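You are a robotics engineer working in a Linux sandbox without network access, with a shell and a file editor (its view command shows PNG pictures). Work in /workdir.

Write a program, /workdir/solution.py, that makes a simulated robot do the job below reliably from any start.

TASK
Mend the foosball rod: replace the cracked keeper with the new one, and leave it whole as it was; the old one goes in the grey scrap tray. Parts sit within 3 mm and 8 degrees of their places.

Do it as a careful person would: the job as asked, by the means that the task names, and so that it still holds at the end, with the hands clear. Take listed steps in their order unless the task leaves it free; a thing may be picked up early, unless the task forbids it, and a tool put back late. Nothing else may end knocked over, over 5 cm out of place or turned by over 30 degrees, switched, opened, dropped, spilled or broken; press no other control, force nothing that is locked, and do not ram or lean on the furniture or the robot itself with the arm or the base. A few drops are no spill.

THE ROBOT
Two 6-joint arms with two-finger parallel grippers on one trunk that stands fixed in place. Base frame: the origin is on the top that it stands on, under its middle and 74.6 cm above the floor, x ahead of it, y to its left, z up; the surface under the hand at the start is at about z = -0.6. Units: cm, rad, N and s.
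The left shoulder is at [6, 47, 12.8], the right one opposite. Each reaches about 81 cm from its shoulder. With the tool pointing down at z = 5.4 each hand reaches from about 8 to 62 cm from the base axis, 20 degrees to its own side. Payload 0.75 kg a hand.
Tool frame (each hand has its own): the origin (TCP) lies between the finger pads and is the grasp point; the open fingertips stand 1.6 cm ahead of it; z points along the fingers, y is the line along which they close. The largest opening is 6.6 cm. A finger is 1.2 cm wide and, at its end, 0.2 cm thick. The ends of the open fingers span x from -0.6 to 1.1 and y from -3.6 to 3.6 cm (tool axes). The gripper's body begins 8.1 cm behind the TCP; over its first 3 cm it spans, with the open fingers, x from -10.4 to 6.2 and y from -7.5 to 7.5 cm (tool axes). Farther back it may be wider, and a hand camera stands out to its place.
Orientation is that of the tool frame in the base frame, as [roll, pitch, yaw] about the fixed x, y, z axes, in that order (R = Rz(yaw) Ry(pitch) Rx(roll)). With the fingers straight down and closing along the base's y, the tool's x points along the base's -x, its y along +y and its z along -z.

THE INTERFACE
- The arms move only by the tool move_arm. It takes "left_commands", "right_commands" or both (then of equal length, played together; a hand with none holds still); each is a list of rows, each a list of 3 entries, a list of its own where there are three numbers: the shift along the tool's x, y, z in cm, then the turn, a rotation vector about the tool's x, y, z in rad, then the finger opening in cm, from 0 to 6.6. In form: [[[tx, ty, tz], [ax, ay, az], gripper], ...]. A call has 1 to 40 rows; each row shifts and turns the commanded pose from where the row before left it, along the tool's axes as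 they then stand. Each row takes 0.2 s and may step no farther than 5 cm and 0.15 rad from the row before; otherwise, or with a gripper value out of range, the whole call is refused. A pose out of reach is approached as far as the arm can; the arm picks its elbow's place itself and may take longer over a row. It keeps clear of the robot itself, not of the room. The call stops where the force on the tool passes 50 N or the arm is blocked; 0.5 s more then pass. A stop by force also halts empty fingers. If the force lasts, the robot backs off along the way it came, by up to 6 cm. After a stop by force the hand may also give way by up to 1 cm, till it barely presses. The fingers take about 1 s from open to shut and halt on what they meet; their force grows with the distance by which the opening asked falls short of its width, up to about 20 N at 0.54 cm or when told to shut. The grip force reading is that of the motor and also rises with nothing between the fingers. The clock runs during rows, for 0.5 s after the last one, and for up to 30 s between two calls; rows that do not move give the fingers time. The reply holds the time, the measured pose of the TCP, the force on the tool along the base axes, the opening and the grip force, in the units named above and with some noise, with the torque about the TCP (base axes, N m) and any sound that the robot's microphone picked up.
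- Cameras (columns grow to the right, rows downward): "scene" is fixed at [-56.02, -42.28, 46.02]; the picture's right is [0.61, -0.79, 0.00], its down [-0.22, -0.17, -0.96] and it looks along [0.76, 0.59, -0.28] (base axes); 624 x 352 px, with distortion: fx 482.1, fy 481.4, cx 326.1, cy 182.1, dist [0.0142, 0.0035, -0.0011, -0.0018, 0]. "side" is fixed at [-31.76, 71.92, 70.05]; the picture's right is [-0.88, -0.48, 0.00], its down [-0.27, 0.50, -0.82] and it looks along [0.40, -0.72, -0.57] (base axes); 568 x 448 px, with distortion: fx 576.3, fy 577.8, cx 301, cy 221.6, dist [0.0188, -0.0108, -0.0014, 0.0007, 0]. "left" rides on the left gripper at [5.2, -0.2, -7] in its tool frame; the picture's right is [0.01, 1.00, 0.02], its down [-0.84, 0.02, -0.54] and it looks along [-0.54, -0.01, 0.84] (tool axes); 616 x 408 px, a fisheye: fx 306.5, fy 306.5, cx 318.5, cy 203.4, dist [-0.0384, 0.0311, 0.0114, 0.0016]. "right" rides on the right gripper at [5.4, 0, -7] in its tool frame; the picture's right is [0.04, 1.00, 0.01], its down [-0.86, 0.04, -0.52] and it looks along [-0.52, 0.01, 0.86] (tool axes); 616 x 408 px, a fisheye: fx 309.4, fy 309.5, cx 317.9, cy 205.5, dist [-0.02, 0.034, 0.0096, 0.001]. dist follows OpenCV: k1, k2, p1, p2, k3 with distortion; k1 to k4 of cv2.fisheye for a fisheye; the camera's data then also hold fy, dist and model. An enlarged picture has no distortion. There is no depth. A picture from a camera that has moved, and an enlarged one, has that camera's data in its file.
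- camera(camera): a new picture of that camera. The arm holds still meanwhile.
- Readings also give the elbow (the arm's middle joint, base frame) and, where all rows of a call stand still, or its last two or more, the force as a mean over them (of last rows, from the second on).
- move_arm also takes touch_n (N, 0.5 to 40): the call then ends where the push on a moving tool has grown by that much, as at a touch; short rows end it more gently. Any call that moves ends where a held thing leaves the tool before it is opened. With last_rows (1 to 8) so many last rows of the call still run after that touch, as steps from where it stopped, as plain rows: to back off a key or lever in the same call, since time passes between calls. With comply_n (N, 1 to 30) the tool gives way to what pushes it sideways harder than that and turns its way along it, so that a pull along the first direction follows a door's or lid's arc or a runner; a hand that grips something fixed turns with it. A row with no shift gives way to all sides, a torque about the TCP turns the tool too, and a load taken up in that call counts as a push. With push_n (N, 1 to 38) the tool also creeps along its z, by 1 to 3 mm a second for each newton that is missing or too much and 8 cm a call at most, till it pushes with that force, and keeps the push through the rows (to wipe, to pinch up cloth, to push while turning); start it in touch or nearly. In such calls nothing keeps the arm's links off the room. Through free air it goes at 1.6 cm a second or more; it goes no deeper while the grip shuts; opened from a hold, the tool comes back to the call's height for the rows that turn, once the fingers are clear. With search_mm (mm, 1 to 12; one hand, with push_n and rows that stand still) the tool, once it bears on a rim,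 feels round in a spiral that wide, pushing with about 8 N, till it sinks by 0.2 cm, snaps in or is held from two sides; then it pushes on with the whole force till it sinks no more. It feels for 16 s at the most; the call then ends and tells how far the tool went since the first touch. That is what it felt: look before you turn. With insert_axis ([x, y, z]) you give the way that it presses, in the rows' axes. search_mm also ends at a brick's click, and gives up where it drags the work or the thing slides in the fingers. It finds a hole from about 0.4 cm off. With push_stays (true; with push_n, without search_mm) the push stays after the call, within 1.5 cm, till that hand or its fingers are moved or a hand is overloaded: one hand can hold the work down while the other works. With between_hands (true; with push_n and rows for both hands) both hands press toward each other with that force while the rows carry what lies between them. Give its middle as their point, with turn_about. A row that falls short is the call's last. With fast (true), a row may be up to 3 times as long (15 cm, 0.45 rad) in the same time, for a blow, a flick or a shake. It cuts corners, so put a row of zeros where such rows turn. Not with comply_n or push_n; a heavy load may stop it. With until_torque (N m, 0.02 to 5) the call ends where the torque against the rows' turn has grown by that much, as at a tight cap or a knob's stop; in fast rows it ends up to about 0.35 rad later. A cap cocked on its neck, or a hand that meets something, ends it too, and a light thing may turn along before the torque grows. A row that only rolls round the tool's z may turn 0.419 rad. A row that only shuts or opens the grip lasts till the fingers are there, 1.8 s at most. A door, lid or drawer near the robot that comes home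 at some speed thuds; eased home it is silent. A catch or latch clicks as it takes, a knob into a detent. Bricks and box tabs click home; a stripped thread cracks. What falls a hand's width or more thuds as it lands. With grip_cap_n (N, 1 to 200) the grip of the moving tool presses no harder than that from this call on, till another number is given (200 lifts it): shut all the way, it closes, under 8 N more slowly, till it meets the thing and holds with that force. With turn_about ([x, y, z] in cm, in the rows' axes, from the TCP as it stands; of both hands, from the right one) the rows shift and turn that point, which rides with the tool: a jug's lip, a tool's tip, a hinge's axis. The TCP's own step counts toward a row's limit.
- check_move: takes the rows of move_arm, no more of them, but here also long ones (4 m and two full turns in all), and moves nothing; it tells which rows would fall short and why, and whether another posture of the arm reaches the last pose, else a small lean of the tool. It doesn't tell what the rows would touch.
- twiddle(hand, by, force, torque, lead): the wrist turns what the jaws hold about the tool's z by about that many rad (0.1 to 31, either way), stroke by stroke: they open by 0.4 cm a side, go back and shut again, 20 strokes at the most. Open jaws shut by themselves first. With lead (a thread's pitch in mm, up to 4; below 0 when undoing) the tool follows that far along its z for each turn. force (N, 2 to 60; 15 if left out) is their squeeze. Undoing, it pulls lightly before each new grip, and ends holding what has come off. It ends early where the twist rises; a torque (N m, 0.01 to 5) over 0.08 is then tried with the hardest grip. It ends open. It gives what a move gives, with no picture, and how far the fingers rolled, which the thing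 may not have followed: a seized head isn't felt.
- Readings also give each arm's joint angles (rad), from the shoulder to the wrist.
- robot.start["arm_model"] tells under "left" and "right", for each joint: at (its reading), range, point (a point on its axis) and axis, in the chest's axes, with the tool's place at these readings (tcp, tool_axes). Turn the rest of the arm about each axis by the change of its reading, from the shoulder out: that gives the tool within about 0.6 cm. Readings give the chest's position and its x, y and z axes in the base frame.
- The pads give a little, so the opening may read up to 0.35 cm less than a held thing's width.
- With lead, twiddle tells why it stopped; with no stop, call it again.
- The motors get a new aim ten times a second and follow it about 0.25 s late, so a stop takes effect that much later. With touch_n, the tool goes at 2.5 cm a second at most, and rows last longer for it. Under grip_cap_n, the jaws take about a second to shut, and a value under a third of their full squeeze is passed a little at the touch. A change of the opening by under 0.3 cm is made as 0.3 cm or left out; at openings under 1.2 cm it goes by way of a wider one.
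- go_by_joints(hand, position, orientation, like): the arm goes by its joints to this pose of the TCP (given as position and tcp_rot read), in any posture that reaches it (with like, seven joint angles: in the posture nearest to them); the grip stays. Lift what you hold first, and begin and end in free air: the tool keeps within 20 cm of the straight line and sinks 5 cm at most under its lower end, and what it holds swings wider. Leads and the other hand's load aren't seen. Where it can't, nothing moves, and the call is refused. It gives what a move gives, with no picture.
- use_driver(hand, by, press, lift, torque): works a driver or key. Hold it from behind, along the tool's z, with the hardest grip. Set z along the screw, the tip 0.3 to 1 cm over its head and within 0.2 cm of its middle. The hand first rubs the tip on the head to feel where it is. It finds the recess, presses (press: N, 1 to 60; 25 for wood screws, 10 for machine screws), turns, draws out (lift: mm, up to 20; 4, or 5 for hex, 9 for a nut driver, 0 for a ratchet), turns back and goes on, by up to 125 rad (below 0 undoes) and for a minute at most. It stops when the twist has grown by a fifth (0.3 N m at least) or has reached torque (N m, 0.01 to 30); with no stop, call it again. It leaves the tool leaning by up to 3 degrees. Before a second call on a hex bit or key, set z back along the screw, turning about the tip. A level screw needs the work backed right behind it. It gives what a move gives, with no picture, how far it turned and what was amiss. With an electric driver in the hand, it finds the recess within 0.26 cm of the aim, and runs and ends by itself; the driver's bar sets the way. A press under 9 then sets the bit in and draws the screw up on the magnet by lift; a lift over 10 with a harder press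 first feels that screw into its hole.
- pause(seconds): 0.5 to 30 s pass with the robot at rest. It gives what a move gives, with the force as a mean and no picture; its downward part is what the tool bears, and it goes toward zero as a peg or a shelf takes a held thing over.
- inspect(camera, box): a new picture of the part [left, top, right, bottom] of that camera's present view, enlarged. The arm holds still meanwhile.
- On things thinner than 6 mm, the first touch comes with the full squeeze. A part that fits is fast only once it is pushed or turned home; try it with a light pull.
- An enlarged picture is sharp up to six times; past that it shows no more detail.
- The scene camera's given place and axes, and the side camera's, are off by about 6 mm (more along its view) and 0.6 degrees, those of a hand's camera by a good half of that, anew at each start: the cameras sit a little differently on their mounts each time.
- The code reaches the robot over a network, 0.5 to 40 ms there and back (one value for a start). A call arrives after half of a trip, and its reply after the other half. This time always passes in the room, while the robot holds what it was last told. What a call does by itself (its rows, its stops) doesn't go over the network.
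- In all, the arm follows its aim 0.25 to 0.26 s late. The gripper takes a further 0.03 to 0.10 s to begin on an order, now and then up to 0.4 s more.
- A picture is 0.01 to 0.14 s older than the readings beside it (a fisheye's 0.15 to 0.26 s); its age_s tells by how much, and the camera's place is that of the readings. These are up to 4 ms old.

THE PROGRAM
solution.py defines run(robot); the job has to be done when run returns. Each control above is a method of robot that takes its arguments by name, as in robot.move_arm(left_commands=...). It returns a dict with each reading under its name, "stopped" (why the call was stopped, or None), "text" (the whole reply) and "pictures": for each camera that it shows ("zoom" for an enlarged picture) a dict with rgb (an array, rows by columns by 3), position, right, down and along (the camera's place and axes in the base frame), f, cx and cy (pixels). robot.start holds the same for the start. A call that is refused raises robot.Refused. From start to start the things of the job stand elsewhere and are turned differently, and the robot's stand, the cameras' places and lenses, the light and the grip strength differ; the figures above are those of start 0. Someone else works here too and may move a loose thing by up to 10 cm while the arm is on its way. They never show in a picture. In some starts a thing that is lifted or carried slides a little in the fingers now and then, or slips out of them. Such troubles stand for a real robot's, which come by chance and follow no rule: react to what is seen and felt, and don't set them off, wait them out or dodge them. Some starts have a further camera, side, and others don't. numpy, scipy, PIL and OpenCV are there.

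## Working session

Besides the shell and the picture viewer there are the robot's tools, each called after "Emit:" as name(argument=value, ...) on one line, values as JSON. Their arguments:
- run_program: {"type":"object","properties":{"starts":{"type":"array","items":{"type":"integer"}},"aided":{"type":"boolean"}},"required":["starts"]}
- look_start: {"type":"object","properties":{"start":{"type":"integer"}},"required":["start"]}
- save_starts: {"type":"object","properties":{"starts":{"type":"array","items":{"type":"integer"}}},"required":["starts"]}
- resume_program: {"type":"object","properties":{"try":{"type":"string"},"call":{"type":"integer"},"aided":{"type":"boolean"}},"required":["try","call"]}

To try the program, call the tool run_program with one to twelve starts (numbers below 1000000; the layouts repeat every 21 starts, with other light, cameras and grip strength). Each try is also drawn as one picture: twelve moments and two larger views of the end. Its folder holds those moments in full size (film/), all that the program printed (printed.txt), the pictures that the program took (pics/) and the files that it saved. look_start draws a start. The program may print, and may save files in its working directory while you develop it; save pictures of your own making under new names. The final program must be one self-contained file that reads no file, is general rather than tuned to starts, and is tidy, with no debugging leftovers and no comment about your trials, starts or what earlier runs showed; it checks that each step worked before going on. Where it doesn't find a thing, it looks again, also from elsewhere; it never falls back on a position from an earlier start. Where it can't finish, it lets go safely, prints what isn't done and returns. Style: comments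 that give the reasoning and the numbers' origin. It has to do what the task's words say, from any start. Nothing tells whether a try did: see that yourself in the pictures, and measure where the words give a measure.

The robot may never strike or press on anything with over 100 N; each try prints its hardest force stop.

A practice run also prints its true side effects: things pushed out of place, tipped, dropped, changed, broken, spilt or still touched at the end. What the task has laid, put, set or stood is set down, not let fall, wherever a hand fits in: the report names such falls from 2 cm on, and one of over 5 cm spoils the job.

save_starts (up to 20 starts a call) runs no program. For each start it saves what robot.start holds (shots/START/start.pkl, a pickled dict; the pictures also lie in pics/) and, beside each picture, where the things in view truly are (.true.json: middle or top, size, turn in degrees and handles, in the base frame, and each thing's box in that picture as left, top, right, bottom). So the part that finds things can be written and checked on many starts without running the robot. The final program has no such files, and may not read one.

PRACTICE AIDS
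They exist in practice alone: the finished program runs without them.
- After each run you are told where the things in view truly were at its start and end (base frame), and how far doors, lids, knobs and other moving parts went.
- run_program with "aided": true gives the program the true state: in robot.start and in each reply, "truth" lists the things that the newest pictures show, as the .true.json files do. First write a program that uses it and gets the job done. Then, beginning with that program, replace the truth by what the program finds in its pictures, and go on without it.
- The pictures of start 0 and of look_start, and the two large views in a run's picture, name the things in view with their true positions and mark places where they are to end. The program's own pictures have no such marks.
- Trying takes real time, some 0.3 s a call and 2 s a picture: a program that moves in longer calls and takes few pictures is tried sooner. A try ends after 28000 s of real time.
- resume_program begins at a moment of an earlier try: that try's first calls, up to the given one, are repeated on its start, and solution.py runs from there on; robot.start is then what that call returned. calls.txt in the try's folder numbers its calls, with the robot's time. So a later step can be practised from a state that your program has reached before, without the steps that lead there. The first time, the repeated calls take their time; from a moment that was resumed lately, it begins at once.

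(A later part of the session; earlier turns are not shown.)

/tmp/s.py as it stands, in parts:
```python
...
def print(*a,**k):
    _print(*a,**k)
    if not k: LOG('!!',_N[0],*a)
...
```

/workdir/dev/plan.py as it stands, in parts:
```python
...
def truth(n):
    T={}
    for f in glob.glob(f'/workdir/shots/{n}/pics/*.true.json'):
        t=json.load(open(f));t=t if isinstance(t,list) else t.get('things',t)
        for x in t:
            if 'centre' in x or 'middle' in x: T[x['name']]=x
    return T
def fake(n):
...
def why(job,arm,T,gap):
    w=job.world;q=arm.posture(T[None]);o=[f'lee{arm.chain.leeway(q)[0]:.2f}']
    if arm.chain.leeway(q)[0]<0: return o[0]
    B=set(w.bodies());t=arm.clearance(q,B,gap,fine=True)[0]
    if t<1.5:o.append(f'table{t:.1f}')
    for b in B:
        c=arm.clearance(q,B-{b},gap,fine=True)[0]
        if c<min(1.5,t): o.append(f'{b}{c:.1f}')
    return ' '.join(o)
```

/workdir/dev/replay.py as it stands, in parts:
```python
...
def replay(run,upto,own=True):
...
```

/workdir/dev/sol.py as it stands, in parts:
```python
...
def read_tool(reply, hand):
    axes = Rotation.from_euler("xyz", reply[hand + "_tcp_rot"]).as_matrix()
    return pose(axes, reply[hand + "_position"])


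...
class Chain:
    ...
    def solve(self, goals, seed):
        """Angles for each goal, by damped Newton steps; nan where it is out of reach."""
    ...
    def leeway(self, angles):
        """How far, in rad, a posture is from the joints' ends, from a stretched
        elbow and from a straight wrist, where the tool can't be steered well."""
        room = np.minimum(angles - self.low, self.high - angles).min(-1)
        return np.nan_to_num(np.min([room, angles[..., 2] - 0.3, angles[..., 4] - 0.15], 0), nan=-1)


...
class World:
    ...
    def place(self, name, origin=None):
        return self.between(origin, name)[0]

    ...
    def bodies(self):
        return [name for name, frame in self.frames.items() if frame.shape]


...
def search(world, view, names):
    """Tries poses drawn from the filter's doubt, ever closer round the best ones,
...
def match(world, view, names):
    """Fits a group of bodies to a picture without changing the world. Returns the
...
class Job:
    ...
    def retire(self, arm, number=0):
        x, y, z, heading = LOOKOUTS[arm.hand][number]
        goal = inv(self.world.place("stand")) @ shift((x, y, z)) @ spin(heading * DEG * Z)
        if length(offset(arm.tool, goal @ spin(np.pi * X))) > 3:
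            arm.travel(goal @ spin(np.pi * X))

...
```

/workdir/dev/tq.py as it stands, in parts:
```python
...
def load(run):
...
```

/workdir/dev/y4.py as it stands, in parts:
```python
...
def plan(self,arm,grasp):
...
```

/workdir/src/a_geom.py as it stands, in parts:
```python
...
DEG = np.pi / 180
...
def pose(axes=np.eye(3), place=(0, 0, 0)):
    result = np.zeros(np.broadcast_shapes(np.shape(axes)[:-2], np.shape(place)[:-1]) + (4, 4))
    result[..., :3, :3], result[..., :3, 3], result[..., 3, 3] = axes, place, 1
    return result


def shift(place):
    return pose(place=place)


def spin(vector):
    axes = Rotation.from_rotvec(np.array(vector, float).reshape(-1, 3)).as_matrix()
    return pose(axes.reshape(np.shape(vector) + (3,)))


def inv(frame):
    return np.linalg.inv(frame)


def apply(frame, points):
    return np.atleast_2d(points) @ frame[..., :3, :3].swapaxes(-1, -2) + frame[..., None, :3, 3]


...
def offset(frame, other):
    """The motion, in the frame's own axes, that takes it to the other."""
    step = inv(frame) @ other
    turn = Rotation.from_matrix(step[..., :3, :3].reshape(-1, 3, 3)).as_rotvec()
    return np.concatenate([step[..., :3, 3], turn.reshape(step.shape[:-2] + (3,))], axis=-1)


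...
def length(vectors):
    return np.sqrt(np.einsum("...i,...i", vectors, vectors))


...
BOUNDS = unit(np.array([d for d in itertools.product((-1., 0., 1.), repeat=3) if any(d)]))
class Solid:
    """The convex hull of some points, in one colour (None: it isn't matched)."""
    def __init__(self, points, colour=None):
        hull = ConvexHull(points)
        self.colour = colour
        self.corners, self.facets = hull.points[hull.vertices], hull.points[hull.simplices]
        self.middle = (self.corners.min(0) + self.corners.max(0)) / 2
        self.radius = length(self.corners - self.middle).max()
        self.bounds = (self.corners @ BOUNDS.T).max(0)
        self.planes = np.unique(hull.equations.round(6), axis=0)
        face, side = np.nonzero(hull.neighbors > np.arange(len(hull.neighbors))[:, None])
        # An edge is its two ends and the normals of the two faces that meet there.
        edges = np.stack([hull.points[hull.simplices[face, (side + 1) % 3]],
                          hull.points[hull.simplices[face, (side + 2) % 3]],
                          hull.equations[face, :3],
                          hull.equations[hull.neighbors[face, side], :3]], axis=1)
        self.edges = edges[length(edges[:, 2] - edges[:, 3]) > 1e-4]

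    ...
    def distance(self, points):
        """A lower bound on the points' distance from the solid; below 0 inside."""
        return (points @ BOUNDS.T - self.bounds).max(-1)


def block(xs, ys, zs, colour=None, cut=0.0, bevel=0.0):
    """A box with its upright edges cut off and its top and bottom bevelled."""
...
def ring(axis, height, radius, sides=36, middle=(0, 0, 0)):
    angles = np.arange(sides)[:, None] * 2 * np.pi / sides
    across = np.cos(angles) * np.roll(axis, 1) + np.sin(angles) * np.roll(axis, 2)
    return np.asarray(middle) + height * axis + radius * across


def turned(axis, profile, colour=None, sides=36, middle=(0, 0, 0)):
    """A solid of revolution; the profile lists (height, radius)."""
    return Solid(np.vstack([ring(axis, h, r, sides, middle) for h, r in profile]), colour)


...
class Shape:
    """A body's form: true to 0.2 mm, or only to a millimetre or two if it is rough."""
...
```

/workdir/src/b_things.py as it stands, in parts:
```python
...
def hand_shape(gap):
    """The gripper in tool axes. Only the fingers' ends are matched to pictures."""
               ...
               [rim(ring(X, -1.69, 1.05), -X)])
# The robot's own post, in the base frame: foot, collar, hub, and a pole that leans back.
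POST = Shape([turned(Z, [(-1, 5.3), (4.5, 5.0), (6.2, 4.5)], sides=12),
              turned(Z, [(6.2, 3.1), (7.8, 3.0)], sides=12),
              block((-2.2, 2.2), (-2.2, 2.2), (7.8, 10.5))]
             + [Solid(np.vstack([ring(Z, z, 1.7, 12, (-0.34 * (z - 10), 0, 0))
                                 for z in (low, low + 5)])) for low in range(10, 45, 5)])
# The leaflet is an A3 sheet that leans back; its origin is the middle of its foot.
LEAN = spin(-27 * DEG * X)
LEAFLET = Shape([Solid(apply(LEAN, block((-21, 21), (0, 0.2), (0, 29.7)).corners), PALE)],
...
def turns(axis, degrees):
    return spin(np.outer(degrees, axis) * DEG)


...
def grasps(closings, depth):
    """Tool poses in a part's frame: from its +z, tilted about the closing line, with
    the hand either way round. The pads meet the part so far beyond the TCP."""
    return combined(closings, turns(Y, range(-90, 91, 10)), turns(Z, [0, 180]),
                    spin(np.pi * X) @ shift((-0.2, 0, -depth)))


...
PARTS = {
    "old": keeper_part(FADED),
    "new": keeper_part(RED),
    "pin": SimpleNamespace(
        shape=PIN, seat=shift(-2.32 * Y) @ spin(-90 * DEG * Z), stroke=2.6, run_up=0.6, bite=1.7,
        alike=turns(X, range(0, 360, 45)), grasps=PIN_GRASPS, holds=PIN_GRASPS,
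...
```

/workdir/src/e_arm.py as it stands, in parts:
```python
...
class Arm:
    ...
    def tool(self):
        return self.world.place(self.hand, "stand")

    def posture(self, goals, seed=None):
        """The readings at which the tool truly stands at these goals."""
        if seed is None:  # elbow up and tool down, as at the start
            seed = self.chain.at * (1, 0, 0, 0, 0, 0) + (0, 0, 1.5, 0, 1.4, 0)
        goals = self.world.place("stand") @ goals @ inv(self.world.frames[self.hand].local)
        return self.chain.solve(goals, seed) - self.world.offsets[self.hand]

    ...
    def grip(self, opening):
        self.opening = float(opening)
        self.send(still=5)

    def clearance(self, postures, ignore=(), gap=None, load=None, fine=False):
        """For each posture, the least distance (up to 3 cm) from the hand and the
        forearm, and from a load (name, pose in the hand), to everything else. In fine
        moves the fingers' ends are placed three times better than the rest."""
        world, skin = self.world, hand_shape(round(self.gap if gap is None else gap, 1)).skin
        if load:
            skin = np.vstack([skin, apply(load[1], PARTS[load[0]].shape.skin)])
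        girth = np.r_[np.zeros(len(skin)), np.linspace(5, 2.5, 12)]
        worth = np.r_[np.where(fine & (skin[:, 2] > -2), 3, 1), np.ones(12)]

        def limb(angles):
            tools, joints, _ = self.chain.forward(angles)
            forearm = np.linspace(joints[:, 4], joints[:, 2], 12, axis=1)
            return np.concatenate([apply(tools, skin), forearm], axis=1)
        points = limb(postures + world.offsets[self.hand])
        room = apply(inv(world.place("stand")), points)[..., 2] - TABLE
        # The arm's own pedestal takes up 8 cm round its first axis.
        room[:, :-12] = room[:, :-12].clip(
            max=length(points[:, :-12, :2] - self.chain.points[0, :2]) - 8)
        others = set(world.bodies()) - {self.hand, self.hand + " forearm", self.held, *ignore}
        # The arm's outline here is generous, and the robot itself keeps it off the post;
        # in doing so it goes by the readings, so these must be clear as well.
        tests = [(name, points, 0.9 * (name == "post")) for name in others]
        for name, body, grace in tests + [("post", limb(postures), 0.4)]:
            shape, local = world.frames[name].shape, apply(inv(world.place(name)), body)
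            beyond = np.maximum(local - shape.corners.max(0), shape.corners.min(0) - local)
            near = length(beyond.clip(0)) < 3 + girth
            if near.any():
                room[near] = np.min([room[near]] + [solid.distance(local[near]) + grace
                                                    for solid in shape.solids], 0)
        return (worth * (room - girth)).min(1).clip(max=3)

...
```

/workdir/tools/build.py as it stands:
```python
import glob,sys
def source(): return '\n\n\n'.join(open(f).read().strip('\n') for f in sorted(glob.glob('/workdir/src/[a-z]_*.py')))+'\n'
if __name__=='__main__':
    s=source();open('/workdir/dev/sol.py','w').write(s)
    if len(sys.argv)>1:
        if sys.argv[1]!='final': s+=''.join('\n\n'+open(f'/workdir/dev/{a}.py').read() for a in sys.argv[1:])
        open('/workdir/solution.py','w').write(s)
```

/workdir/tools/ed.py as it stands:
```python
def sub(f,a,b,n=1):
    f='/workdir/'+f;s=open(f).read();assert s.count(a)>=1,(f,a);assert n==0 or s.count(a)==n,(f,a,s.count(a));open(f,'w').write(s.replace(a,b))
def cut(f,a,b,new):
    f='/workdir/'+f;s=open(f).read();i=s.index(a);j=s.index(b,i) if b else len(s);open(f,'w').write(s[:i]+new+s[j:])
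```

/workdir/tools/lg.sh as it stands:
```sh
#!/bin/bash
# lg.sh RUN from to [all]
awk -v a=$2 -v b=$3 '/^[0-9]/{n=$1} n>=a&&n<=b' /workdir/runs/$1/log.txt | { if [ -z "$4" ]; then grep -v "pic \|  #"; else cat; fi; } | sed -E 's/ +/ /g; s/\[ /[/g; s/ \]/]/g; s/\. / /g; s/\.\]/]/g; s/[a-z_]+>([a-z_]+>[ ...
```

```bash
cd /workdir && export OMP_NUM_THREADS=1 && grep -h '!!' runs/019_start134/log.txt | head -1; grep -h '!!' runs/019_start1{38,27,46}/log.txt; cat > dev/z9.py <<'E'
import sys
from replay import replay
import plan
g=replay(sys.argv[1],int(sys.argv[2]));globals().update({k:v for k,v in g.items() if not k.startswith('_') and k not in('run','print')});w=job.world;L,R=job.arms
def why(arm,T,gap):
    q=arm.posture(T[None]);o=[f'lee{arm.chain.leeway(q)[0]:.2f}']
    if arm.chain.leeway(q)[0]<0: return o[0]
    B=set(w.bodies());t=arm.clearance(q,B,gap,fine=True)[0];o.append(f'table/guard{t:.1f}')
    for b in B:
        c=arm.clearance(q,B-{b},gap,fine=True)[0]
        if c<min(1.5,t): o.append(f'{b}{c:.1f}')
    return ' '.join(o)
d=plan.d
exec(sys.argv[3])
E
n=$(grep -h '!!' runs/019_start134/log.txt | head -1 | cut -d' ' -f2); cd dev; python3 z9.py 019_start134 $n "
print(w.place('stand')[:3,3],w.offsets['left'],job.misfit('pin'))
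G=job.at('pin')@PIN_GRASPS;m=L.merit(G[:,None]@shift(np.outer((0,-7),Z)),['pin'],3.4).min(1)
for i in np.argsort(-m)[:6]:
    T=shift(-3.2*Y)@G[i];print(d(G[i]),m[i].round(2),job.seat_merits(L,'pin',PIN_GRASPS[i:i+1]).max().round(2),why(L,G[i],3.4),'|',why(L,T,2.8),(L.chain.tool(L.posture(T))-w.place('stand')@T)[:3,3])
"
```

```text
!! 89 Setback: there is no room to take the lock pin.
!! 140 Setback: the lock pin didn't come off.
!! 203 Setback: no free way for the arm.
!! 427 The rod is mended.
!! 178 Setback: the cracked keeper doesn't get down to its place.
!! 422 The rod is mended.
!! 310 Setback: the bumper doesn't show where it was.
!! 393 The rod is mended.
Setback: there is no room to take the lock pin.
[10.47 -0.9   9.52] [-0.04 -0.04  0.03  0.1  -0.01  0.05] [ 0.02 -0.01  0.03 -0.01  0.    0.01]
z[0.4 0.3 -0.9] x[0.1 -0.9 -0.3] 0.78 -1.28 lee0.58 table/guard0.9 | lee0.61 table/guard-1.2 [-0.65 -1.18 -0.16]
z[0.4 0.2 -0.9] x[-0.1 1.  0.2] 0.48 -0.68 lee0.59 table/guard1.7 stand0.8 old0.6 | lee0.59 table/guard-0.7 [-0.44 -0.91 -0.52]
z[0.4 0.3 -0.9] x[-0.1 0.9 0.3] 0.46 -1.28 lee0.59 table/guard0.6 | lee0.61 table/guard-1.2 [-0.67 -1.19 -0.15]
z[0.4 0.2 -0.9] x[0.1 -1. -0.2] 0.38 -0.35 lee0.59 table/guard2.4 stand0.6 old0.5 | lee0.59 table/guard-0.4 [-0.42 -0.9  -0.54]
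z[0.9 0.3 -0.4] x[-0.3 0.9 0.1] 0.29 -1.28 lee0.09 table/guard0.9 stand0.8 old0.9 | lee0.27 table/guard-3.1 [-2.96 -0.99 -0.3 ]
z[0.8 0.5 -0.3] x[-0.5 0.9 0.2] 0.15 -1.23 lee0.53 table/guard0.2 | lee0.61 table/guard-3.2 [-3.06 -1.25 -0.04]
```

```bash
cd /workdir && W=125 tools/lg.sh 019_start138 122 146; tools/lg.sh 019_start138 195 208 | cut -c1-125;  W=125 tools/lg.sh 019_start138 296 345 | grep -v "=> check"
```

```text
122 t132 l take_off>slide 9 p [-0.47 -5.93 0.39] F [-0 7 1] g 1.64 28.7 left hand out of reach, approached as far as the arm 
123 t133 l take_off>slide 9 p [-0.47 -5.93 0.39] F [-1 6 0] g 1.64 28.0 left hand out of reach, approached as far as the arm 
124 t134 l take_off>slide 9 p [-0.47 -5.93 0.39] F [-1 8 0] g 1.64 28.1 left hand out of reach, approached as far as the arm 
125 t134 l take_off>slide 9 p [-0.47 -5.93 0.39] F [-1 7 0] g 1.64 28.0 left hand out of reach, approached as far as the arm 
126 t136 l slide>relax 7 p [-0.49 -5.83 0.44] F [0 -0 0] g 1.64 28.4
 => check_hold pin [2.73 0.3 0.13 0.2 2.19 3] hand [0.4 -0 1.08] x [-0.96 0 -0.27]
130 t138 l take_off>slide 5 p [-0.56 -5.74 0.39] F [5 1 -0] g 1.64 28.1
131 t141 l take_off>slide 9 p [-0.56 -5.94 0.38] F [6 5 0] g 1.64 28.4
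132 t142 l take_off>slide 5 p [-0.58 -5.96 0.36] F [4 8 0] g 1.64 28.1
133 t143 l take_off>slide 9 p [-0.59 -5.99 0.37] F [2 9 0] g 1.64 27.8 left hand out of reach, approached as far as the arm c
134 t144 l take_off>slide 9 p [-0.59 -5.99 0.37] F [2 8 -0] g 1.64 27.4 left hand out of reach, approached as far as the arm 
135 t145 l take_off>slide 9 p [-0.59 -5.99 0.37] F [3 9 0] g 1.64 28.4 left hand out of reach, approached as far as the arm c
136 t145 l take_off>slide 9 p [-0.59 -5.99 0.37] F [2 9 1] g 1.64 27.7 left hand out of reach, approached as far as the arm c
137 t147 l slide>relax 7 p [-0.68 -5.73 0.33] F [4 -0 -0] g 1.64 28.1
 => check_hold pin [2.64 0.14 0.04 -0.11 3.27 3.62] hand [0.39 0 1.1] x [-0.96 0 -0.27]
!! 140 Setback: the lock pin didn't come off.
141 t150 l recover>relax 7 p [-0.66 -5.61 0.36] F [4 -0 0] g 1.64 28.2
142 t151 l recover>slide 5 p [-0.67 -5.61 0.63] F [8 2 -4] g 1.64 27.8
143 t154 l recover>slide 9 p [-0.64 -6.05 0.75] F [6 4 -6] g 1.64 27.6
144 t155 l recover>slide 5 p [-0.68 -6.16 0.93] F [6 6 -5] g 1.64 28.2
145 t157 l recover>slide 9 p [-0.81 -6.38 1.16] F [6 9 -8] g 1.64 28.4
146 t159 l recover>slide 5 p [-0.92 -6.5 1.3] F [7 10 -8] g 1.64 28.1
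195 t243 r slide>relax 7 p [15.7 0.4 0.67] F [-6 -2 -2] g 2.76 28.1
 => check_hold old [15.2 0.38 0.23 0.86 0.96 0.13] hand [0.09 -0.01 0.6] x [-0.77 0.01 -0.64]
199 t245 r take_off>lift 9 p [15.81 0.56 3.62] F [-2 1 -7] g 2.76 28.0
 => stayed tray [-17.37 -13.89 -9.9 0.06 -0.2 7.44]
 => check_hold old [15.33 0.54 3.22 0.91 1.27 -0.15] hand [0.1 -0.01 0.59] x [-0.77 0.01 -0.64]
!! 203 Setback: no free way for the arm.
204 t250 r recover>relax 7 p [15.74 0.6 3.7] F [-3 -2 -1] g 2.76 27.9
 => stayed tray [-17.37 -13.89 -9.9 0.02 -0.19 7.43]
 => check_hold old [15.27 0.57 3.31 0.94 1.53 -0.15] hand [0.1 -0.01 0.59] x [-0.77 0.01 -0.64]
296 t363 r press>slide 5 p [5.07 0.1 0.52] F [8 1 -2] g 2.76 28.8
297 t364 r press>slide 5 p [3.74 0.11 0.52] F [9 1 -2] g 2.76 27.9
298 t366 r press>slide 5 p [2.72 0.08 0.53] F [9 1 -2] g 2.76 28.1
299 t367 r press>slide 5 p [1.94 0.09 0.52] F [9 1 -2] g 2.76 27.9
300 t369 r press>slide 5 p [1.36 0.11 0.52] F [9 1 -1] g 2.76 27.5
301 t370 r press>slide 5 p [0.98 0.1 0.5] F [9 1 -2] g 2.76 27.9
302 t372 r press>slide 5 p [0.64 0.08 0.51] F [9 1 -2] g 2.76 28.0
303 t373 r press>slide 5 p [0.33 0.11 0.54] F [9 1 -1] g 2.76 28.1
304 t375 r press>slide 5 p [-0.01 0.1 0.51] F [10 1 -0] g 2.76 27.8
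305 t376 r press>slide 5 p [-0.03 0.09 0.51] F [19 2 2] g 2.76 28.0
306 t379 r press>slide 9 p [-0.04 0.09 0.51] F [19 1 3] g 2.76 28.0
307 t381 r press>slide 9 p [-0.04 0.09 0.51] F [22 1 5] g 2.76 27.7
308 t384 r press>slide 9 p [-0.04 0.09 0.51] F [28 2 1] g 2.76 27.9
309 t386 r press>slide 9 p [-0.04 0.09 0.51] F [34 3 1] g 2.76 28.4
310 t388 r press>slide>relax 7 p [-0.04 0.09 0.5] F [1 -0 6] g 2.76 27.9
312 t390 r let_go>grip 5 p [-0.05 0.1 0.5] F [-1 -0 1] g 4.28 0.1
313 t394 r put_on>let_go 14 p [1.2 0.31 7.07] F [1 0 -5] g 4.28 0.1
 => let_go new [-0.04 0.04 -0.02 -1.55 -0.04 0.02]
317 t399 r retire>travel 19 p [21.39 12.39 14.97] F [-6 1 3] g 4.28 0.1
319 t405 l thread>carry>travel 29 p [-21.82 17.04 19.16] F [0 -0 4] g 1.64 28.2
320 t412 l thread>carry>travel 29 p [-1.05 -6.25 3.33] F [-7 -2 1] g 1.64 28.3
324 t414 l put_on>thread 8 p [-0.72 -5.98 0.51] F [2 1 5] g 1.64 28.3
326 t416 l put_on>thread 6 p [-0.9 -5.86 0.31] F [1 0 3] g 1.64 27.9
330 t418 l put_on>thread 6 p [-0.97 -5.8 0.15] F [4 -1 -5] g 1.64 28.1
332 t420 l put_on>thread 6 p [-0.94 -5.31 0.33] F [3 -0 -4] g 1.64 28.3
334 t422 l thread>press>slide 5 p [-1 -5.03 0.34] F [-6 -2 1] g 1.64 28.1
335 t423 l thread>press>slide 5 p [-1.02 -4.83 0.32] F [-6 -3 2] g 1.64 27.7
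336 t425 l thread>press>slide 5 p [-1.02 -4.76 0.31] F [-4 -5 1] g 1.64 27.6
337 t427 l thread>press>slide 9 p [-0.97 -4.34 0.38] F [-4 -5 1] g 1.64 28.1
338 t429 l thread>press>slide 5 p [-0.97 -3.96 0.4] F [-3 -6 1] g 1.64 28.0
339 t430 l thread>press>slide 5 p [-0.97 -3.73 0.4] F [-2 -6 -0] g 1.64 28.0
340 t432 l thread>press>slide 5 p [-0.97 -3.68 0.4] F [-3 -6 0] g 1.64 27.5
341 t434 l thread>press>slide>relax 7 p [-0.93 -3.66 0.41] F [-1 -0 2] g 1.64 27.4
343 t435 l press>slide 5 p [-0.94 -3.62 0.39] F [-10 -5 3] g 1.64 28.5
344 t438 l press>slide 9 p [-0.96 -3.58 0.4] F [-2 -6 -0] g 1.64 28.1
345 t440 l press>slide 9 p [-0.96 -3.46 0.39] F [-8 -13 2] g 1.64 27.5
```

```bash
cd /workdir/dev && export OMP_NUM_THREADS=1 && cat > z10.py <<'E'
from plan import *
import re
o=[]
for D in sorted(glob.glob('/workdir/runs/01[4-689]*')):
    m=int(D.split('start')[1])%21;t={}
    for mm in (m,m+21,m+42,m+63):
        if 'cracked keeper' not in t: t=truth(mm)
    l=[l for l in open(D+'/log.txt') if re.match(r'\d+ t\d+ l .*take_off>slide ',l)]
    if 'cracked keeper' not in t or not l: continue
    k=t['cracked keeper'];S=shift(np.array(k['centre'])+2.08*Z)@spin(k['yaw']*DEG*Z);s,R=pickle.load(open(D+'/replies.pkl','rb'))
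    p=np.array(re.search(r'p \[(.*?)\]',l[0])[1].split(),float);T=inv(S)@read_tool(R[int(l[0].split()[0])-1][2],'left')
    o.append((T[:3,3]-p)[:2])
o=np.array(o);print(np.sort(o[:,1]),o.std(0))
E
python3 z10.py
```

```text
[-1.77 -0.88 -0.69 -0.64 -0.61 -0.57 -0.56 -0.27 -0.25 -0.2  -0.19 -0.15 -0.04  0.03  0.04  0.05  0.05  0.22  0.23  0.27  0.3   0.47  0.51  1.04  1.24  1.55] [0.61 0.67]
```

```bash
cd /workdir && cat > dev/exp3.py <<'E'
def run(robot):
    import pickle
    job=Job(robot);w=job.world;out=[];rng=np.random.default_rng(1);arm=job.left
    for a in job.arms: job.retire(a)
    arm.grip(1.7);seed=arm.chain.at*(1,0,0,0,0,0)+(0,0,1.5,0,1.4,0)
    for side,lean,flip,lat,h in itertools.product((-22.5,22.5,67.5),(-20,-10,0,10,20,30),(0,180),(-3,-1,1,3),(9.1,9.9)):
        # stand axes: x = -base y, y = base x
        S=shift((0,-lat,h))@spin(-98*DEG*Z)
        G=spin(-side*DEG*Y)@spin(lean*DEG*X)@spin((flip-90)*DEG*Z)@spin(np.pi*X)@shift((-0.2,0,-0.95))
        P=[S@shift(d*Y)@G for d in (9,1.5)];q=arm.chain.solve(P[0],seed)
        if arm.chain.leeway(q)<0.06: continue
        path=list(arm.chain.tool(np.linspace(arm.angles+arm.lead,q,6)))+[S@shift(d*Y)@G for d in np.arange(7,1.9,-0.2)]
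        rows=[[m[:3].tolist(),m[3:].tolist(),1.7] for m in (offset(a,b) for a,b in zip(path,path[1:]))]
        try: t=robot.check_move(left_commands=rows)['text']
        except robot.Refused as e: t='REF '+str(e)
        out.append(((side,lean,flip,lat,h),S,G,t))
    pickle.dump((robot.start,out),open('guard.pkl','wb'));print(out[5][3],len(out))
E
python3 tools/build.py exp3
```

```text
(no output)
```

Emit:
run_program(starts=[1], aided=true)

```text
start 1: the program ran to its end; ended at 18 s after 223 calls; force stops 0; side effects: none; picture: runs/020_start1/film.png
truly, at the start (base frame, cm): 
truly, at the end (base frame, cm): 
left hand would fall short: row 21, 22, 23, 24, 25, 26, 27, 28, 29, 30, 31 (row 21: the arm would meet the robot's body; short by 0.3 cm and 0.0 rad; no clear posture reaches the last pose from here) 220
```

```bash
cd /workdir/dev && export OMP_NUM_THREADS=1 && cat > z11.py <<'E'
from plan import *
import re,collections
s,out=pickle.load(open('/workdir/runs/020_start1/guard.pkl','rb'));D=collections.defaultdict(list);sk=hand_shape(1.7).skin;B=[]
for key,S,G,t in out:
    m=re.search(r"\(row (\d+): the arm would meet the robot's body; short by (\d+\.\d)",t)
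    if not m or int(m[1])<7: continue
    lim=7-0.2*(int(m[1])-6)+float(m[2]);ds=np.arange(2,7,.05)
    c=np.min([x.distance(apply(S@shift(np.outer(ds,Y))@G,sk)).min(1) for x in POST.solids],0)
    D[key[:3]].append((key[3],key[4],lim,ds[c<0].max() if (c<0).any() else 2));B.append(S@shift(lim*Y)@G)
if __name__=='__main__':
  for k,v in D.items(): print(k,' '.join(f'{a}:{l:.1f}/{m:.1f}' for a,h,l,m in v if h==9.1),'| h9.9',' '.join(f'{l:.1f}' for a,h,l,m in v if h==9.9))
E
python3 z11.py
```

```text
(-22.5, -20, 0) -3:4.1/3.1 -1:4.4/3.1 | h9.9 3.5 3.5
(-22.5, -20, 180) -3:4.6/5.0 -1:4.1/3.9 | h9.9 4.3 3.2
(-22.5, -10, 0) -3:4.0/4.7 -1:4.3/3.9 1:3.6/3.0 | h9.9 3.4 3.4 3.3
(-22.5, -10, 180) -1:6.0/6.5 1:3.3/2.8 | h9.9 7.0 5.7 3.0
(-22.5, 0, 0) -3:5.6/6.4 -1:4.2/5.8 1:3.5/3.0 | h9.9 5.3 3.9 3.1
(-22.5, 0, 180) 1:3.2/3.4 | h9.9 2.9
(-22.5, 10, 0) -1:6.4/6.9 1:4.1/3.9 | h9.9 7.1 6.2 4.0
(22.5, -20, 0) -3:3.5/3.2 -1:4.1/3.2 1:4.1/2.9 3:3.0/2.7 | h9.9 2.7 3.2 3.2
(22.5, -20, 180) -3:3.2/2.9 -1:3.9/2.9 1:3.9/2.8 3:3.2/4.1 | h9.9 2.7 3.0 3.0 2.9
(22.5, -10, 0) -3:3.4/3.1 -1:4.0/3.1 1:4.1/3.0 3:3.0/4.0 | h9.9 3.2 3.2
(22.5, -10, 180) -3:3.1/3.0 -1:3.8/3.0 1:3.8/3.0 3:6.1/6.4 | h9.9 2.9 2.9 5.8
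(22.5, 0, 0) -3:3.3/3.2 -1:3.9/3.3 1:3.9/5.0 3:4.6/5.6 | h9.9 3.1 3.0 3.3 4.3
(22.5, 0, 180) -3:3.0/3.2 -1:3.6/3.6 | h9.9 2.8 2.8
(22.5, 10, 0) -3:3.7/3.5 -1:3.9/4.0 1:6.1/6.9 3:6.6/6.9 | h9.9 3.2 3.5 5.8 6.4
(22.5, 10, 180) -3:3.4/3.8 -1:4.0/4.4 | h9.9 2.8 3.7
(22.5, 20, 0) -3:4.1/5.7 -1:4.8/5.7 | h9.9 3.8 4.5
(22.5, 20, 180) -3:4.9/6.2 -1:5.4/6.1 | h9.9 4.6 5.1
(22.5, 30, 0) -3:5.8/6.9 | h9.9 5.5 7.2
(22.5, 30, 180) -3:7.0/6.9 | h9.9 6.6
(67.5, -20, 0) -3:3.2/3.1 -1:4.3/3.1 1:4.0/3.1 3:3.4/2.5 | h9.9 2.5 3.5 3.3 2.8
(67.5, -20, 180) -3:3.1/2.4 -1:4.1/2.7 1:3.9/2.7 3:3.5/2.5 | h9.9 2.7 3.9 3.1 2.8
(67.5, -10, 0) -3:3.2/3.0 -1:4.3/3.0 1:4.1/3.0 3:3.8/2.7 | h9.9 2.4 3.3 3.2 2.9
(67.5, 0, 0) -3:3.3/3.0 -1:4.2/3.0 1:4.2/3.1 3:4.3/3.8 | h9.9 3.0 3.9 3.9 4.0
(67.5, 20, 180) -3:3.0/2.9 -1:4.2/3.6 1:5.5/4.9 3:6.8/6.3 | h9.9 2.8 4.0 5.3 6.6
(67.5, 30, 180) -3:2.7/2.9 -1:4.7/4.0 1:6.6/6.1 | h9.9 2.4 4.3 6.3
```

```bash
cd /workdir && export OMP_NUM_THREADS=1 && cat > /tmp/e.py <<'E'
import sys;sys.path.insert(0,'/workdir/tools')
from ed import *
M='src/a_geom.py'
sub(M,'''        self.bounds = (self.corners @ BOUNDS.T).max(0)
        self.planes = np.unique(hull.equations.round(6), axis=0)
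''','''        self.planes = np.unique(hull.equations.round(6), axis=0)
        few = self.planes[:, :3] if len(self.planes) < len(BOUNDS) else BOUNDS
        self.normals = np.unique(np.vstack([BOUNDS, few]).round(4), axis=0)
        self.bounds = (self.corners @ self.normals.T).max(0)
''')
sub(M,'(points @ BOUNDS.T - self.bounds)','(points @ self.normals.T - self.bounds)')
E
python3 /tmp/e.py; python3 tools/build.py; cd dev; cat > z12.py <<'E'
from z11 import *
import z3
from scipy.optimize import least_squares
B=np.array(B);P=apply(B,sk)
H=[(z3.w.chains[h].tool(q),lab>0) for h,q,lab in z3.D['hand']];Q=apply(np.array([h[0] for h in H]),hand_shape(2.7).skin);bad=np.array([h[1] for h in H])
def trim(P):
    d=np.min([x.distance(P) for x in POST.solids],0);return np.take_along_axis(P,np.argsort(d,1)[:,:150,None],1),np.argsort(d,1)[:,:150]
(P,I),(Q,_)=trim(P),trim(Q)
def post(p):
    r0,z0,r1,z1,r2,z2,r,x0,k=p
    return [turned(Z,[(-1,r0),(z0,r0)],sides=16),turned(Z,[(z0,r1),(z1,r1)],sides=16),block((-r2,r2),(-r2,r2),(z1,z2)),Solid(np.vstack([ring(Z,z,r,12,(x0-k*(z-10),0,0)) for z in (10,45)]))]
def res(p,S=None):
    S=S or post(p);a=np.min([x.distance(P).min(1) for x in S],0);b=np.min([x.distance(Q).min(1) for x in S],0)
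    return np.r_[a,np.where(bad,b.clip(0),b.clip(max=0))]
def rep(r): print('boundary',np.percentile(r[:len(B)],[0,5,25,50,75,95,100]),'random',np.sort(r[len(B):])[[0,1,2,5,-6,-3,-2,-1]])
rep(res(0,POST.solids))
f=least_squares(res,[5,6,3.1,8.3,2.2,10.5,1.7,0.01,.34],diff_step=0.01,loss='soft_l1',f_scale=.2,max_nfev=25);print(f.x);r=res(f.x);rep(r)
S=post(f.x);G=collections.defaultdict(list)
for i in range(len(B)):
    d_=np.array([x.distance(P[i]) for x in S]);a,b=np.unravel_index(d_.argmin(),d_.shape);G[(a,*(sk[I[i,b]]*(1,0,1)/2).round()*2+0)].append(r[i])
for k,v in sorted(G.items()): print(np.array(k),len(v),np.round([min(v),np.median(v),max(v)],2))
E
python3 z12.py
```

```text
boundary [-1.04 -0.5   0.02  0.18  0.38  0.74  0.99] random [-0.81 -0.72 -0.48 -0.22  0.    0.15  0.36  1.  ]
[ 4.96  5.64  3.56  8.83  2.26 10.23  1.41  0.25  0.35]
boundary [-0.91 -0.38 -0.09 -0.01  0.08  0.28  0.53] random [-0.42 -0.42 -0.3  -0.19  0.1   0.32  0.47  1.09]
[ 1. -2.  0. -6.] 1 [0.05 0.05 0.05]
[ 1. -2.  0. -4.] 1 [0.05 0.05 0.05]
[ 1. -2.  0. -2.] 6 [-0.09 -0.03  0.09]
[1. 0. 0. 0.] 18 [-0.08  0.08  0.45]
[1. 0. 0. 2.] 48 [-0.15  0.    0.48]
[ 1.  2.  0. -2.] 5 [-0.28 -0.12 -0.08]
[1. 2. 0. 0.] 8 [-0.19 -0.12  0.01]
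[2. 0. 0. 0.] 10 [-0.09  0.01  0.21]
[2. 0. 0. 2.] 7 [-0.29 -0.02  0.16]
[2. 2. 0. 0.] 4 [0.04 0.05 0.18]
[  3. -10.   0. -10.] 6 [0.02 0.26 0.52]
[  3.  -2.   0. -12.] 2 [-0.28 -0.22 -0.16]
[  3.  -2.   0. -10.] 2 [0.33 0.34 0.34]
[ 3. -2.  0. -8.] 3 [-0.14 -0.12 -0.1 ]
[ 3. -2.  0. -6.] 1 [0.25 0.25 0.25]
[  3.   2.   0. -12.] 2 [-0.91 -0.91 -0.9 ]
[  3.   2.   0. -10.] 2 [0.19 0.19 0.2 ]
[ 3.  2.  0. -8.] 2 [-0.45 -0.45 -0.45]
[ 3.  6.  0. -8.] 15 [-0.48 -0.07  0.53]
```

```bash
cd /workdir && export OMP_NUM_THREADS=1 && cat > /tmp/e.py <<'E'
import sys;sys.path.insert(0,'/workdir/tools')
from ed import *
B='src/b_things.py'
cut(B,"# The robot's own post",'# The leaflet is','''# The robot's own post, in the base frame: foot, collar, hub, and a pole that leans back.
# The sizes are those at which check_move says that the hand would meet it.
POST = Shape([turned(Z, [(-1, 5.1), (5.7, 5.1)], sides=16),
              turned(Z, [(5.7, 3.55), (8.8, 3.55)], sides=16),
              block((-2.25, 2.25), (-2.25, 2.25), (8.8, 10.3)),
              Solid(np.vstack([ring(Z, z, 1.55, 12, (0.15 - 0.35 * (z - 10), 0, 0))
                               for z in (10, 45)]))])
''')
E
python3 /tmp/e.py; python3 tools/build.py; cd dev; python3 z3.py | grep "^fore" | cut -c1-90 | head -9; cat > z13.py <<'E'
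import sys,glob,re,pickle,numpy as np
from replay import replay
import plan
o=[]
for D in sorted(glob.glob('/workdir/runs/01[4-689]*'))[int(sys.argv[1])::2]:
    m=int(D.split('start')[1])%21;t={}
    for mm in (m,m+21,m+42,m+63):
        if 'cracked keeper' not in t: t=plan.truth(mm)
    l=[l for l in open(D+'/log.txt') if re.match(r'\d+ t\d+ l .*take_off>slide |!! \d+ Setback: there is no room to take the lock',l)]
    if 'cracked keeper' not in t or not l: continue
    k=t['cracked keeper'];S=plan.shift(np.array(k['centre'])+2.08*plan.Z)@plan.spin(k['yaw']*plan.DEG*plan.Z)
    w=replay(D.split('/')[-1],int(re.search(r'\d+',l[0])[0]))['job'].world
    o.append((D,w.offsets,w.place('stand')@plan.inv(S)))
pickle.dump(o,open(f'/workdir/dev/offs{sys.argv[1]}.pkl','wb'))
E
(python3 z13.py 0 >/dev/null & python3 z13.py 1 >/dev/null; wait); ls offs*
```

```text
fore 2.75 ok 0 bad 1 | 11X
fore 3.25 ok 0 bad 4 | 10X 11X 12X 12X
fore 3.5 ok 0 bad 4 | 10X 11X 11X 12X
fore 3.75 ok 1 bad 3 | 10X 10X 11X 13
fore 4.0 ok 3 bad 4 | 9X 10X 10X 11X 13 13 13
fore 4.25 ok 2 bad 8 | 9X 10X 10X 10X 11X 11X 11X 12 12X 14
fore 4.5 ok 6 bad 3 | 9X 9 10 10 10X 11X 11 12 13
fore 4.75 ok 12 bad 0 | 9 10 10 10 10 10 11 11 11 12 12 12
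fore 5.0 ok 9 bad 0 | 8 8 9 10 11 11 12 12 12
offs0.pkl
offs1.pkl
```

```bash
cd /workdir && export OMP_NUM_THREADS=1 && cat > /tmp/e.py <<'E'
import sys;sys.path.insert(0,'/workdir/tools')
from ed import *
A='src/e_arm.py'
sub(A,'girth = np.r_[np.zeros(len(skin)), np.linspace(5, 2.5, 12)]','girth = np.repeat([0, 4.8, 3], [len(skin), 5, 7])  # the forearm is thick at the wrist')
cut(A,"        # The arm's outline here is generous",'            shape, local = world.frames[name].shape','''        # The robot itself keeps the arm half a centimetre off the post. In doing so it
        # goes by the readings, so these must be clear as well as the true pose.
        tests = [(name, points, 0.5 * (name == "post")) for name in others]
        for name, body, grace in tests + [("post", limb(postures), 0)]:
''')
E
python3 /tmp/e.py; python3 tools/build.py; cd dev; cat > z14.py <<'E'
from plan import *
O=pickle.load(open('offs0.pkl','rb'))+pickle.load(open('offs1.pkl','rb'))
def smax(job,arm,G,s0=0):
    ss=np.arange(s0,3.7,.15);w=job.world;T=shift(-np.outer(ss,Y))[None]@(PARTS['pin'].seat@G)[:,None]
    ok=(T[:,0,2,2]<-.3);G=G[ok];T=T[ok];q=arm.posture(T[:,0]);ok=arm.chain.leeway(q)>.06;G=G[ok];T=T[ok];q=q[ok]
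    ok=arm.clearance(q,['pin'],3.0,fine=True)>0.1;G=G[ok];T=T[ok]
    if not len(G): return 0,None
    q=arm.posture(T);P=apply(arm.chain.tool(np.nan_to_num(q)),hand_shape(1.7).skin);c=np.min([x.distance(P).min(-1) for x in POST.solids],0)
    n=(np.minimum.accumulate(c,1)>0).sum(1);return ss[n.max()-1],T[n.argmax(),0]
def gr(x,dep): return grasps(shift(x*X)@turns(X,np.arange(22.5,360,45)),dep)
for n in map(int,sys.argv[1:]):
    job=fake(n);S=job.world.place('stand');r=[]
    for D,off,E in O:
        job.world.offsets=off;job.world.frames['stand'].local=E@S
        r.append([smax(job,job.left,gr(.2,.95))[0],smax(job,job.left,gr(0.1,1.25))[0],smax(job,job.left,gr(-.3,1.1),0.8)[0],smax(job,job.right,gr(.2,.95))[0]])
    r=np.array(r);print(n,'dist',length(S[:2,3]).round(1),'h',S[2,3])
    i=np.argsort(r[:,0])[:12]
    for k,name in enumerate(('now','shallow','2stage','right')): print('  ',name,r[i,k].round(1))
E
(python3 z14.py 12 8 >/tmp/a 2>&1 & python3 z14.py 17 5 >/tmp/b 2>&1; wait; cat /tmp/a /tmp/b)
```

```text
12 dist 9.7 h 9.18
   now [2.  2.1 2.4 2.7 2.7 2.8 2.8 2.8 2.8 3.  3.2 3.2]
   shallow [2.6 2.2 2.7 2.8 3.2 3.3 3.  3.3 3.  3.2 3.3 3.3]
   2stage [3.5 2.8 3.6 3.6 3.6 3.6 3.6 3.6 3.6 3.6 3.6 3.6]
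   right [2.8 2.8 3.6 2.1 2.  1.6 2.2 1.6 2.2 3.6 3.6 2.4]
8 dist 11.0 h 9.58
   now [3.4 3.6 3.6 3.6 3.6 3.6 3.6 3.6 3.6 3.6 3.6 3.6]
   shallow [3.6 3.6 3.6 3.6 3.6 3.6 3.6 3.6 3.6 3.6 3.6 3.6]
   2stage [3.6 3.6 3.6 3.6 3.6 3.6 3.6 3.6 3.6 3.6 3.6 3.6]
   right [3.6 3.6 3.6 3.4 3.6 3.6 3.6 3.6 3.6 3.6 3.6 3.6]
17 dist 10.8 h 9.08
   now [3.2 3.3 3.6 3.6 3.6 3.6 3.6 3.6 3.6 3.6 3.6 3.6]
   shallow [3.3 3.6 3.6 3.6 3.6 3.6 3.6 3.6 3.6 3.6 3.6 3.6]
   2stage [3.6 3.6 3.6 3.6 3.6 3.6 3.6 3.6 3.6 3.6 3.6 3.6]
   right [3.6 3.6 3.6 3.6 3.4 3.6 3.6 3.  3.6 3.6 3.6 3.6]
5 dist 12.2 h 9.68
   now [3.6 3.6 3.6 3.6 3.6 3.6 3.6 3.6 3.6 3.6 3.6 3.6]
   shallow [3.6 3.6 3.6 3.6 3.6 3.6 3.6 3.6 3.6 3.6 3.6 3.6]
   2stage [3.6 3.6 3.6 3.6 3.6 3.6 3.6 3.6 3.6 3.6 3.6 3.6]
   right [3.6 3.6 3.6 3.6 3.6 3.6 3.6 3.6 3.6 3.6 3.6 3.6]
```

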